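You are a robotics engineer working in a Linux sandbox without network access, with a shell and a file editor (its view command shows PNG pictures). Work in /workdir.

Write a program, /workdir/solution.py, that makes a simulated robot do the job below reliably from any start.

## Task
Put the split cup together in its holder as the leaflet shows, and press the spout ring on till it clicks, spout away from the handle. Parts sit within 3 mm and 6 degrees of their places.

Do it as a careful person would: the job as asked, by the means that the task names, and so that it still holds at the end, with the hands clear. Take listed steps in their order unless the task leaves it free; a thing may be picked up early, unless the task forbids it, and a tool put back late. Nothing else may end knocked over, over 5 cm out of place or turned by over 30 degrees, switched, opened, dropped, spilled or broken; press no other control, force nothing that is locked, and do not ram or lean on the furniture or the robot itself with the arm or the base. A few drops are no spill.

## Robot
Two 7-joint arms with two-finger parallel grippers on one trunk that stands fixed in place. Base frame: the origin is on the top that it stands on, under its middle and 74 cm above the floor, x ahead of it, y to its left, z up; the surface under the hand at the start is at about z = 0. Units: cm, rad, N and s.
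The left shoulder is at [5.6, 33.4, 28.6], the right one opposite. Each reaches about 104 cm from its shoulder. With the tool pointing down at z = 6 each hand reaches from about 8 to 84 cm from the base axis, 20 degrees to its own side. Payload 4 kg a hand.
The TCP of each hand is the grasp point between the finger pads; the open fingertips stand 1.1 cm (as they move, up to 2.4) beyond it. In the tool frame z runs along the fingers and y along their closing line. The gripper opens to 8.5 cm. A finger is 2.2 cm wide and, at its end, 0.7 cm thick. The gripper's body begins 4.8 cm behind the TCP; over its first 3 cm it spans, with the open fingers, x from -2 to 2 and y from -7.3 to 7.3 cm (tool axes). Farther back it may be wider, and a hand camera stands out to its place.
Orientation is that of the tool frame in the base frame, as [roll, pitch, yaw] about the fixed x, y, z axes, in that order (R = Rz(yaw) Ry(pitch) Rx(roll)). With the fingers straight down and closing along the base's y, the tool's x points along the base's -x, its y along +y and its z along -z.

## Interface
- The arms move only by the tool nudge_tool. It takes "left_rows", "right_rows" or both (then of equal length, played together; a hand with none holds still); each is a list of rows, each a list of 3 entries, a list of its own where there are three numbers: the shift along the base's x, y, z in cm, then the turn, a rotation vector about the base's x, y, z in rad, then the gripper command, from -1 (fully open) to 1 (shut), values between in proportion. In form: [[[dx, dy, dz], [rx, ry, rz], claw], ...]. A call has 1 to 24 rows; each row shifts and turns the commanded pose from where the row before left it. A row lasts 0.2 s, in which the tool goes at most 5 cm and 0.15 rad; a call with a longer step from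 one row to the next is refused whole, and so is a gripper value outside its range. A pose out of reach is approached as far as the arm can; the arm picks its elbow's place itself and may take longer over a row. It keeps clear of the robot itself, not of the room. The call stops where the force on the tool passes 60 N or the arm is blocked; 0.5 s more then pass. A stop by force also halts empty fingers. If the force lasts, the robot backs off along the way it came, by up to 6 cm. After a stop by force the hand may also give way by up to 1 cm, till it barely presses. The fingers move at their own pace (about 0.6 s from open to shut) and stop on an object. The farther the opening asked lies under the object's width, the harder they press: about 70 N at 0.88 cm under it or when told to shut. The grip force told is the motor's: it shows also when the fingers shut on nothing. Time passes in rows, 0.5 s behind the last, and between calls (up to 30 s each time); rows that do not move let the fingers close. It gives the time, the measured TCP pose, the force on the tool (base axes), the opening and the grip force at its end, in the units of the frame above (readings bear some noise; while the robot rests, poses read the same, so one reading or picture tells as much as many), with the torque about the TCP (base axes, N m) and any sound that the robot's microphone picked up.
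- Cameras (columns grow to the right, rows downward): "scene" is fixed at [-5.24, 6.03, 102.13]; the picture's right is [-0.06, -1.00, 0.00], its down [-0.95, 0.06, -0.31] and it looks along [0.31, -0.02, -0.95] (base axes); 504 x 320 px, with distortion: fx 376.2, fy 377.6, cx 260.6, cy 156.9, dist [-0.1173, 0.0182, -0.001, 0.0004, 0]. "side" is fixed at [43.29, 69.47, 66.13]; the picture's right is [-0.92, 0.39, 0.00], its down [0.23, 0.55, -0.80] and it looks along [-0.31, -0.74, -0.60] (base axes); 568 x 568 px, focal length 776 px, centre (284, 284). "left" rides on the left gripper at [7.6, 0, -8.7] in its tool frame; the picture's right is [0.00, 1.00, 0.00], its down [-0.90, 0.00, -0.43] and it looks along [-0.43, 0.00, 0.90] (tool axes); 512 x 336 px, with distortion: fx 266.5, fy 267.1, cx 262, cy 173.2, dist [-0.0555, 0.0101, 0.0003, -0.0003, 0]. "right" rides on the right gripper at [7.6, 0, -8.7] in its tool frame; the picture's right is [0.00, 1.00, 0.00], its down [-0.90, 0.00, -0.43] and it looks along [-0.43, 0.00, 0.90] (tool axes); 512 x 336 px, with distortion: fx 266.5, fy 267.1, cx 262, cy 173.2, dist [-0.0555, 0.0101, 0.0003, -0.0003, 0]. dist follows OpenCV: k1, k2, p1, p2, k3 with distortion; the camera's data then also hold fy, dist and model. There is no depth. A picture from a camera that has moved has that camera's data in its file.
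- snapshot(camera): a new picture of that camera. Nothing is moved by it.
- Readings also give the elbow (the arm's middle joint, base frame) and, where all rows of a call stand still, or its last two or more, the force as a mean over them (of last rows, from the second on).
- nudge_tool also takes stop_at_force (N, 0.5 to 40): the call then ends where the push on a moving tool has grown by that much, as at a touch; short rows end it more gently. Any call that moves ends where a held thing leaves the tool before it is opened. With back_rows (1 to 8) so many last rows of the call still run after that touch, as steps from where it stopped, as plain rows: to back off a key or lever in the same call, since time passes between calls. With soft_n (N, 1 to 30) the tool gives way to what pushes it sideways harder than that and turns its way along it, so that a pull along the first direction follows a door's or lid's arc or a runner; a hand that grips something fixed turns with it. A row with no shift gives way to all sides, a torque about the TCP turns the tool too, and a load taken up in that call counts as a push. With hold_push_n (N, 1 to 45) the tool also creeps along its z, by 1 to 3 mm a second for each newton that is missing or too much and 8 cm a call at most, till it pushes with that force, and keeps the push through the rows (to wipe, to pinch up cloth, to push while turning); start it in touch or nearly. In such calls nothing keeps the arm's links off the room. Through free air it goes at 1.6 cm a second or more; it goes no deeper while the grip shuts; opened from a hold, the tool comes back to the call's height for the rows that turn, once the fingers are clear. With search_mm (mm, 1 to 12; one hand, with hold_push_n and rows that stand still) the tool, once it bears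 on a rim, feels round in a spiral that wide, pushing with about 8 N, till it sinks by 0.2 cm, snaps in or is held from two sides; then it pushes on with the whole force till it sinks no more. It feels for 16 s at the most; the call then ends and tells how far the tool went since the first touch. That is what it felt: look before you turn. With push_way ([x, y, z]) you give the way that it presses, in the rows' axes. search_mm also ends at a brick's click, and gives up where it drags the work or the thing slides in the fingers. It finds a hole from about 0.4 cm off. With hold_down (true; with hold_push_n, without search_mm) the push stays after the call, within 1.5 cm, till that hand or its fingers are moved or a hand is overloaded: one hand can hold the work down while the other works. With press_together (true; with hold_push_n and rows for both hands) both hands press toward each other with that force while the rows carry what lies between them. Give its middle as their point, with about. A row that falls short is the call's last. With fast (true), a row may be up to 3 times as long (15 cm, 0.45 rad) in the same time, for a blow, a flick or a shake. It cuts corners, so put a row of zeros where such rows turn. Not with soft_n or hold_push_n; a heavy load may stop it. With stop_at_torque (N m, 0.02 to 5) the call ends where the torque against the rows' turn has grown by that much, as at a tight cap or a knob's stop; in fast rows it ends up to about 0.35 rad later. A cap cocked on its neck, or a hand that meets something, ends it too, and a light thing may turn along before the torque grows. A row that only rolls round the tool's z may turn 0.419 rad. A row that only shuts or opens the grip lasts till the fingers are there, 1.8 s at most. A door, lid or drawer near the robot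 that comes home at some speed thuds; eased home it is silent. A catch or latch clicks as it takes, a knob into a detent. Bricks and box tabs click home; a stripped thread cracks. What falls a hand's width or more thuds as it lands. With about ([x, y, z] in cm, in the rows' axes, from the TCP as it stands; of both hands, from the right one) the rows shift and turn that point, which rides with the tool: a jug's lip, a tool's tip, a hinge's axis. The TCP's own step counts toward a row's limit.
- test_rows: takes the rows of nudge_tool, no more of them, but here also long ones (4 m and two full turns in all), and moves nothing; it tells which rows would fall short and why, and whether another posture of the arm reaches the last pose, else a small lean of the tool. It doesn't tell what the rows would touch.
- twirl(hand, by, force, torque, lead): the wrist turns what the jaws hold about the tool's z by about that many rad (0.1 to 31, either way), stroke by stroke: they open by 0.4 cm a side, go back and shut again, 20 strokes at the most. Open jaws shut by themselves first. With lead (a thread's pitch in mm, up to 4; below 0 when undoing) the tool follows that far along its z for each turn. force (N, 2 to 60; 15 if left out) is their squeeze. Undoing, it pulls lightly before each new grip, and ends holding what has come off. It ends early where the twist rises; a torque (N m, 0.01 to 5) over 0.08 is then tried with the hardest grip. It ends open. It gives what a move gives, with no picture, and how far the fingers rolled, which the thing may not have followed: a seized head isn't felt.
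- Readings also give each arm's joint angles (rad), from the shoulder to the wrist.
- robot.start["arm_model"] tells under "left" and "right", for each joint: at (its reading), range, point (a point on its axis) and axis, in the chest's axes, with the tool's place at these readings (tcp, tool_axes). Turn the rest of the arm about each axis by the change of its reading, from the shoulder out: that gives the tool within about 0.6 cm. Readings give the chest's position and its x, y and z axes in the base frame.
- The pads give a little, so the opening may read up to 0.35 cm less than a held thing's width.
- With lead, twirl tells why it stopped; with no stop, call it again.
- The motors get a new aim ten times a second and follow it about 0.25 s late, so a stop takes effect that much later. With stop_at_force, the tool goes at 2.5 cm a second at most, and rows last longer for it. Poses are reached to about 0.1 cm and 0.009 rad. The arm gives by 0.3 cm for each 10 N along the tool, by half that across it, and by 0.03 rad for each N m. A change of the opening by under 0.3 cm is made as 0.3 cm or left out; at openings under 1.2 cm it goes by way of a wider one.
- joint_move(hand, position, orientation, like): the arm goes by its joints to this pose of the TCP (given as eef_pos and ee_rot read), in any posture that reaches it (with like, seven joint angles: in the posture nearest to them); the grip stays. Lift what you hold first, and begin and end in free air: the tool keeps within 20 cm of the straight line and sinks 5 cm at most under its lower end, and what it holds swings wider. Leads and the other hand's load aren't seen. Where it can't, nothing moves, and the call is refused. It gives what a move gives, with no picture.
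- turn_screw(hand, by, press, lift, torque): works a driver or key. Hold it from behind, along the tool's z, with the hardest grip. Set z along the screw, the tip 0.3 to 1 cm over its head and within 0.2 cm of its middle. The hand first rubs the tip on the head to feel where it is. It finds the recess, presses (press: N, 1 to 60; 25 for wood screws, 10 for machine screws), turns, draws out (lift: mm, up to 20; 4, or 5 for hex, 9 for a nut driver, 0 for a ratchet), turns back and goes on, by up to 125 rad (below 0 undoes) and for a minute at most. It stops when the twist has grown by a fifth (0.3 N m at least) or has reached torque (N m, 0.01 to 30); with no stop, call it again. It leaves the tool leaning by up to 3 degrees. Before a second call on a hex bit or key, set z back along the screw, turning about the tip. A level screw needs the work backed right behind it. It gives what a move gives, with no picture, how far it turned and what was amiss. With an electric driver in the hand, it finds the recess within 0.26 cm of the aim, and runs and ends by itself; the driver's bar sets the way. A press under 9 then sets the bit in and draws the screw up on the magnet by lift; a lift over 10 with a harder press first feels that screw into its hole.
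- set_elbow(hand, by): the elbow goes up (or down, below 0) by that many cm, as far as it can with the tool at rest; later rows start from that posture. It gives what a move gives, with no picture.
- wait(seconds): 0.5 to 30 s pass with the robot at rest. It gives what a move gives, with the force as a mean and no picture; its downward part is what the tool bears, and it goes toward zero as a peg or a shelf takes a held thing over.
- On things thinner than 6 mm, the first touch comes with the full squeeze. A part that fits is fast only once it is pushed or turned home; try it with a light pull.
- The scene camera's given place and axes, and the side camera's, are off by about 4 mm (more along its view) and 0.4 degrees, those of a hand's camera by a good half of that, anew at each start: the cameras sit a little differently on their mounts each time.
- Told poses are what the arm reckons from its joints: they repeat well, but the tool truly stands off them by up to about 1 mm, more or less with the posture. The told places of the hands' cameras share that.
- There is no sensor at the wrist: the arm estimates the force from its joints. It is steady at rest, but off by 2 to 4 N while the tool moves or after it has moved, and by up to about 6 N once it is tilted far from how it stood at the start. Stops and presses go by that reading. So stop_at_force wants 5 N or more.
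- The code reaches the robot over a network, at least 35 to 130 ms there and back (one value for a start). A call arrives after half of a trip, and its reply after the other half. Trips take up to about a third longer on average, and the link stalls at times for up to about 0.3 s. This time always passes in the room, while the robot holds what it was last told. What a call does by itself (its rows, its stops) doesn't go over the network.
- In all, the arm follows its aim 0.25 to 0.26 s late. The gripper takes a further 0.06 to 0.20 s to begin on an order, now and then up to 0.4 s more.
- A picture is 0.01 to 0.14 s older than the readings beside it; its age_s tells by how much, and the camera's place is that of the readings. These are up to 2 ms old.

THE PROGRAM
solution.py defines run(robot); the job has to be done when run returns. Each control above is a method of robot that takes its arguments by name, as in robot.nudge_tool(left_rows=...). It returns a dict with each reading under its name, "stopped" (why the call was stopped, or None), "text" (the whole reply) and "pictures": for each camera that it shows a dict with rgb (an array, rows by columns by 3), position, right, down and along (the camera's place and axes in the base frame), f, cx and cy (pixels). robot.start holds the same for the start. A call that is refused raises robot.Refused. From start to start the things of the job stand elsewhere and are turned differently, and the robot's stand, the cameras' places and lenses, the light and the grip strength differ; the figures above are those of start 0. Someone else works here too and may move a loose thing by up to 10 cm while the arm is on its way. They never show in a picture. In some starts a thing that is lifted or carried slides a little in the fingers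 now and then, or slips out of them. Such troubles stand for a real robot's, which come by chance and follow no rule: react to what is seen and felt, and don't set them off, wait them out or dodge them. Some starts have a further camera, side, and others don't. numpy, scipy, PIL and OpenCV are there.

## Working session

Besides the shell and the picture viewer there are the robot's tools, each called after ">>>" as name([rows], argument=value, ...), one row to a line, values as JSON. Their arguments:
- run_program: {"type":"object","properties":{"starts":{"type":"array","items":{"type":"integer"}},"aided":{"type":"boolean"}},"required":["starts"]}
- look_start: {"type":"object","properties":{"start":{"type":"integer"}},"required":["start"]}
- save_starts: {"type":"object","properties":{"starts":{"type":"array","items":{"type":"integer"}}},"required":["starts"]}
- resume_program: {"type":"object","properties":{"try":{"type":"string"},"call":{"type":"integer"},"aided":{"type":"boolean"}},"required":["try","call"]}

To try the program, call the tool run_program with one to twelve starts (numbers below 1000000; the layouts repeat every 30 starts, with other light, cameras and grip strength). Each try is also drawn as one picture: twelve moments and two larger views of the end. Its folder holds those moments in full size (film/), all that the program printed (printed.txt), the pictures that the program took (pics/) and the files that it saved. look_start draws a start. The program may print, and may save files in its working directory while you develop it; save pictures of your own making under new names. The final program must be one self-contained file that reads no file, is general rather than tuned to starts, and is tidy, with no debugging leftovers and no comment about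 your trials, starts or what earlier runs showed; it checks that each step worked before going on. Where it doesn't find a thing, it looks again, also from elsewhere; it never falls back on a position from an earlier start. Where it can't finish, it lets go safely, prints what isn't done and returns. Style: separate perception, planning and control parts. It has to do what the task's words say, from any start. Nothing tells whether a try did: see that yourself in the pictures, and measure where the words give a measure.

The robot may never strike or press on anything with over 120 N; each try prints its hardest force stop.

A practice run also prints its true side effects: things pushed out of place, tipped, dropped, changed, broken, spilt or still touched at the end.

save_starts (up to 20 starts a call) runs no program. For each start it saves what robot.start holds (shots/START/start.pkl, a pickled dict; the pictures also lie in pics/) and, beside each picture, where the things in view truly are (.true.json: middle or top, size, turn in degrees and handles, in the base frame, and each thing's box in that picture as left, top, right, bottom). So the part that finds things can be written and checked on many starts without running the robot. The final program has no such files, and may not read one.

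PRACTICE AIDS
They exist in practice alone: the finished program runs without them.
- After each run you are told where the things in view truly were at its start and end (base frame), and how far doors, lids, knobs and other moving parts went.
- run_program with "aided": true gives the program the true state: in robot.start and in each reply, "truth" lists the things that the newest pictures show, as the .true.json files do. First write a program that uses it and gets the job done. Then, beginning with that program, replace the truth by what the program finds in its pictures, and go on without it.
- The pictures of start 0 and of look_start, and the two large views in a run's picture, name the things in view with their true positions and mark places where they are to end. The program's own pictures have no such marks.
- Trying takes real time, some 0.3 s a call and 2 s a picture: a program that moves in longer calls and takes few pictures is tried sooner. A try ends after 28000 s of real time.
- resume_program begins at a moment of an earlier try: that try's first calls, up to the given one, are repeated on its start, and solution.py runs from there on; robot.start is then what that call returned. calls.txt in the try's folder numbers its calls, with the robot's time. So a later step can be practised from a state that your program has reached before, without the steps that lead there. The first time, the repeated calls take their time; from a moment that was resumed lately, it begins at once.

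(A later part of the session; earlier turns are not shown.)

```bash
cd /workdir && md5sum solution.py dev/final_039.py && wc -l solution.py && python3 -c "import ast;ast.parse(open('solution.py').read());print('parses')" && grep -nE "open\(|truth|DEV|pickle|np\.load|imread" solution.py | head
```

```text
2a850a654931f2f5d6b860f4f33524db  solution.py
2a850a654931f2f5d6b860f4f33524db  dev/final_039.py
2145 solution.py
parses
```

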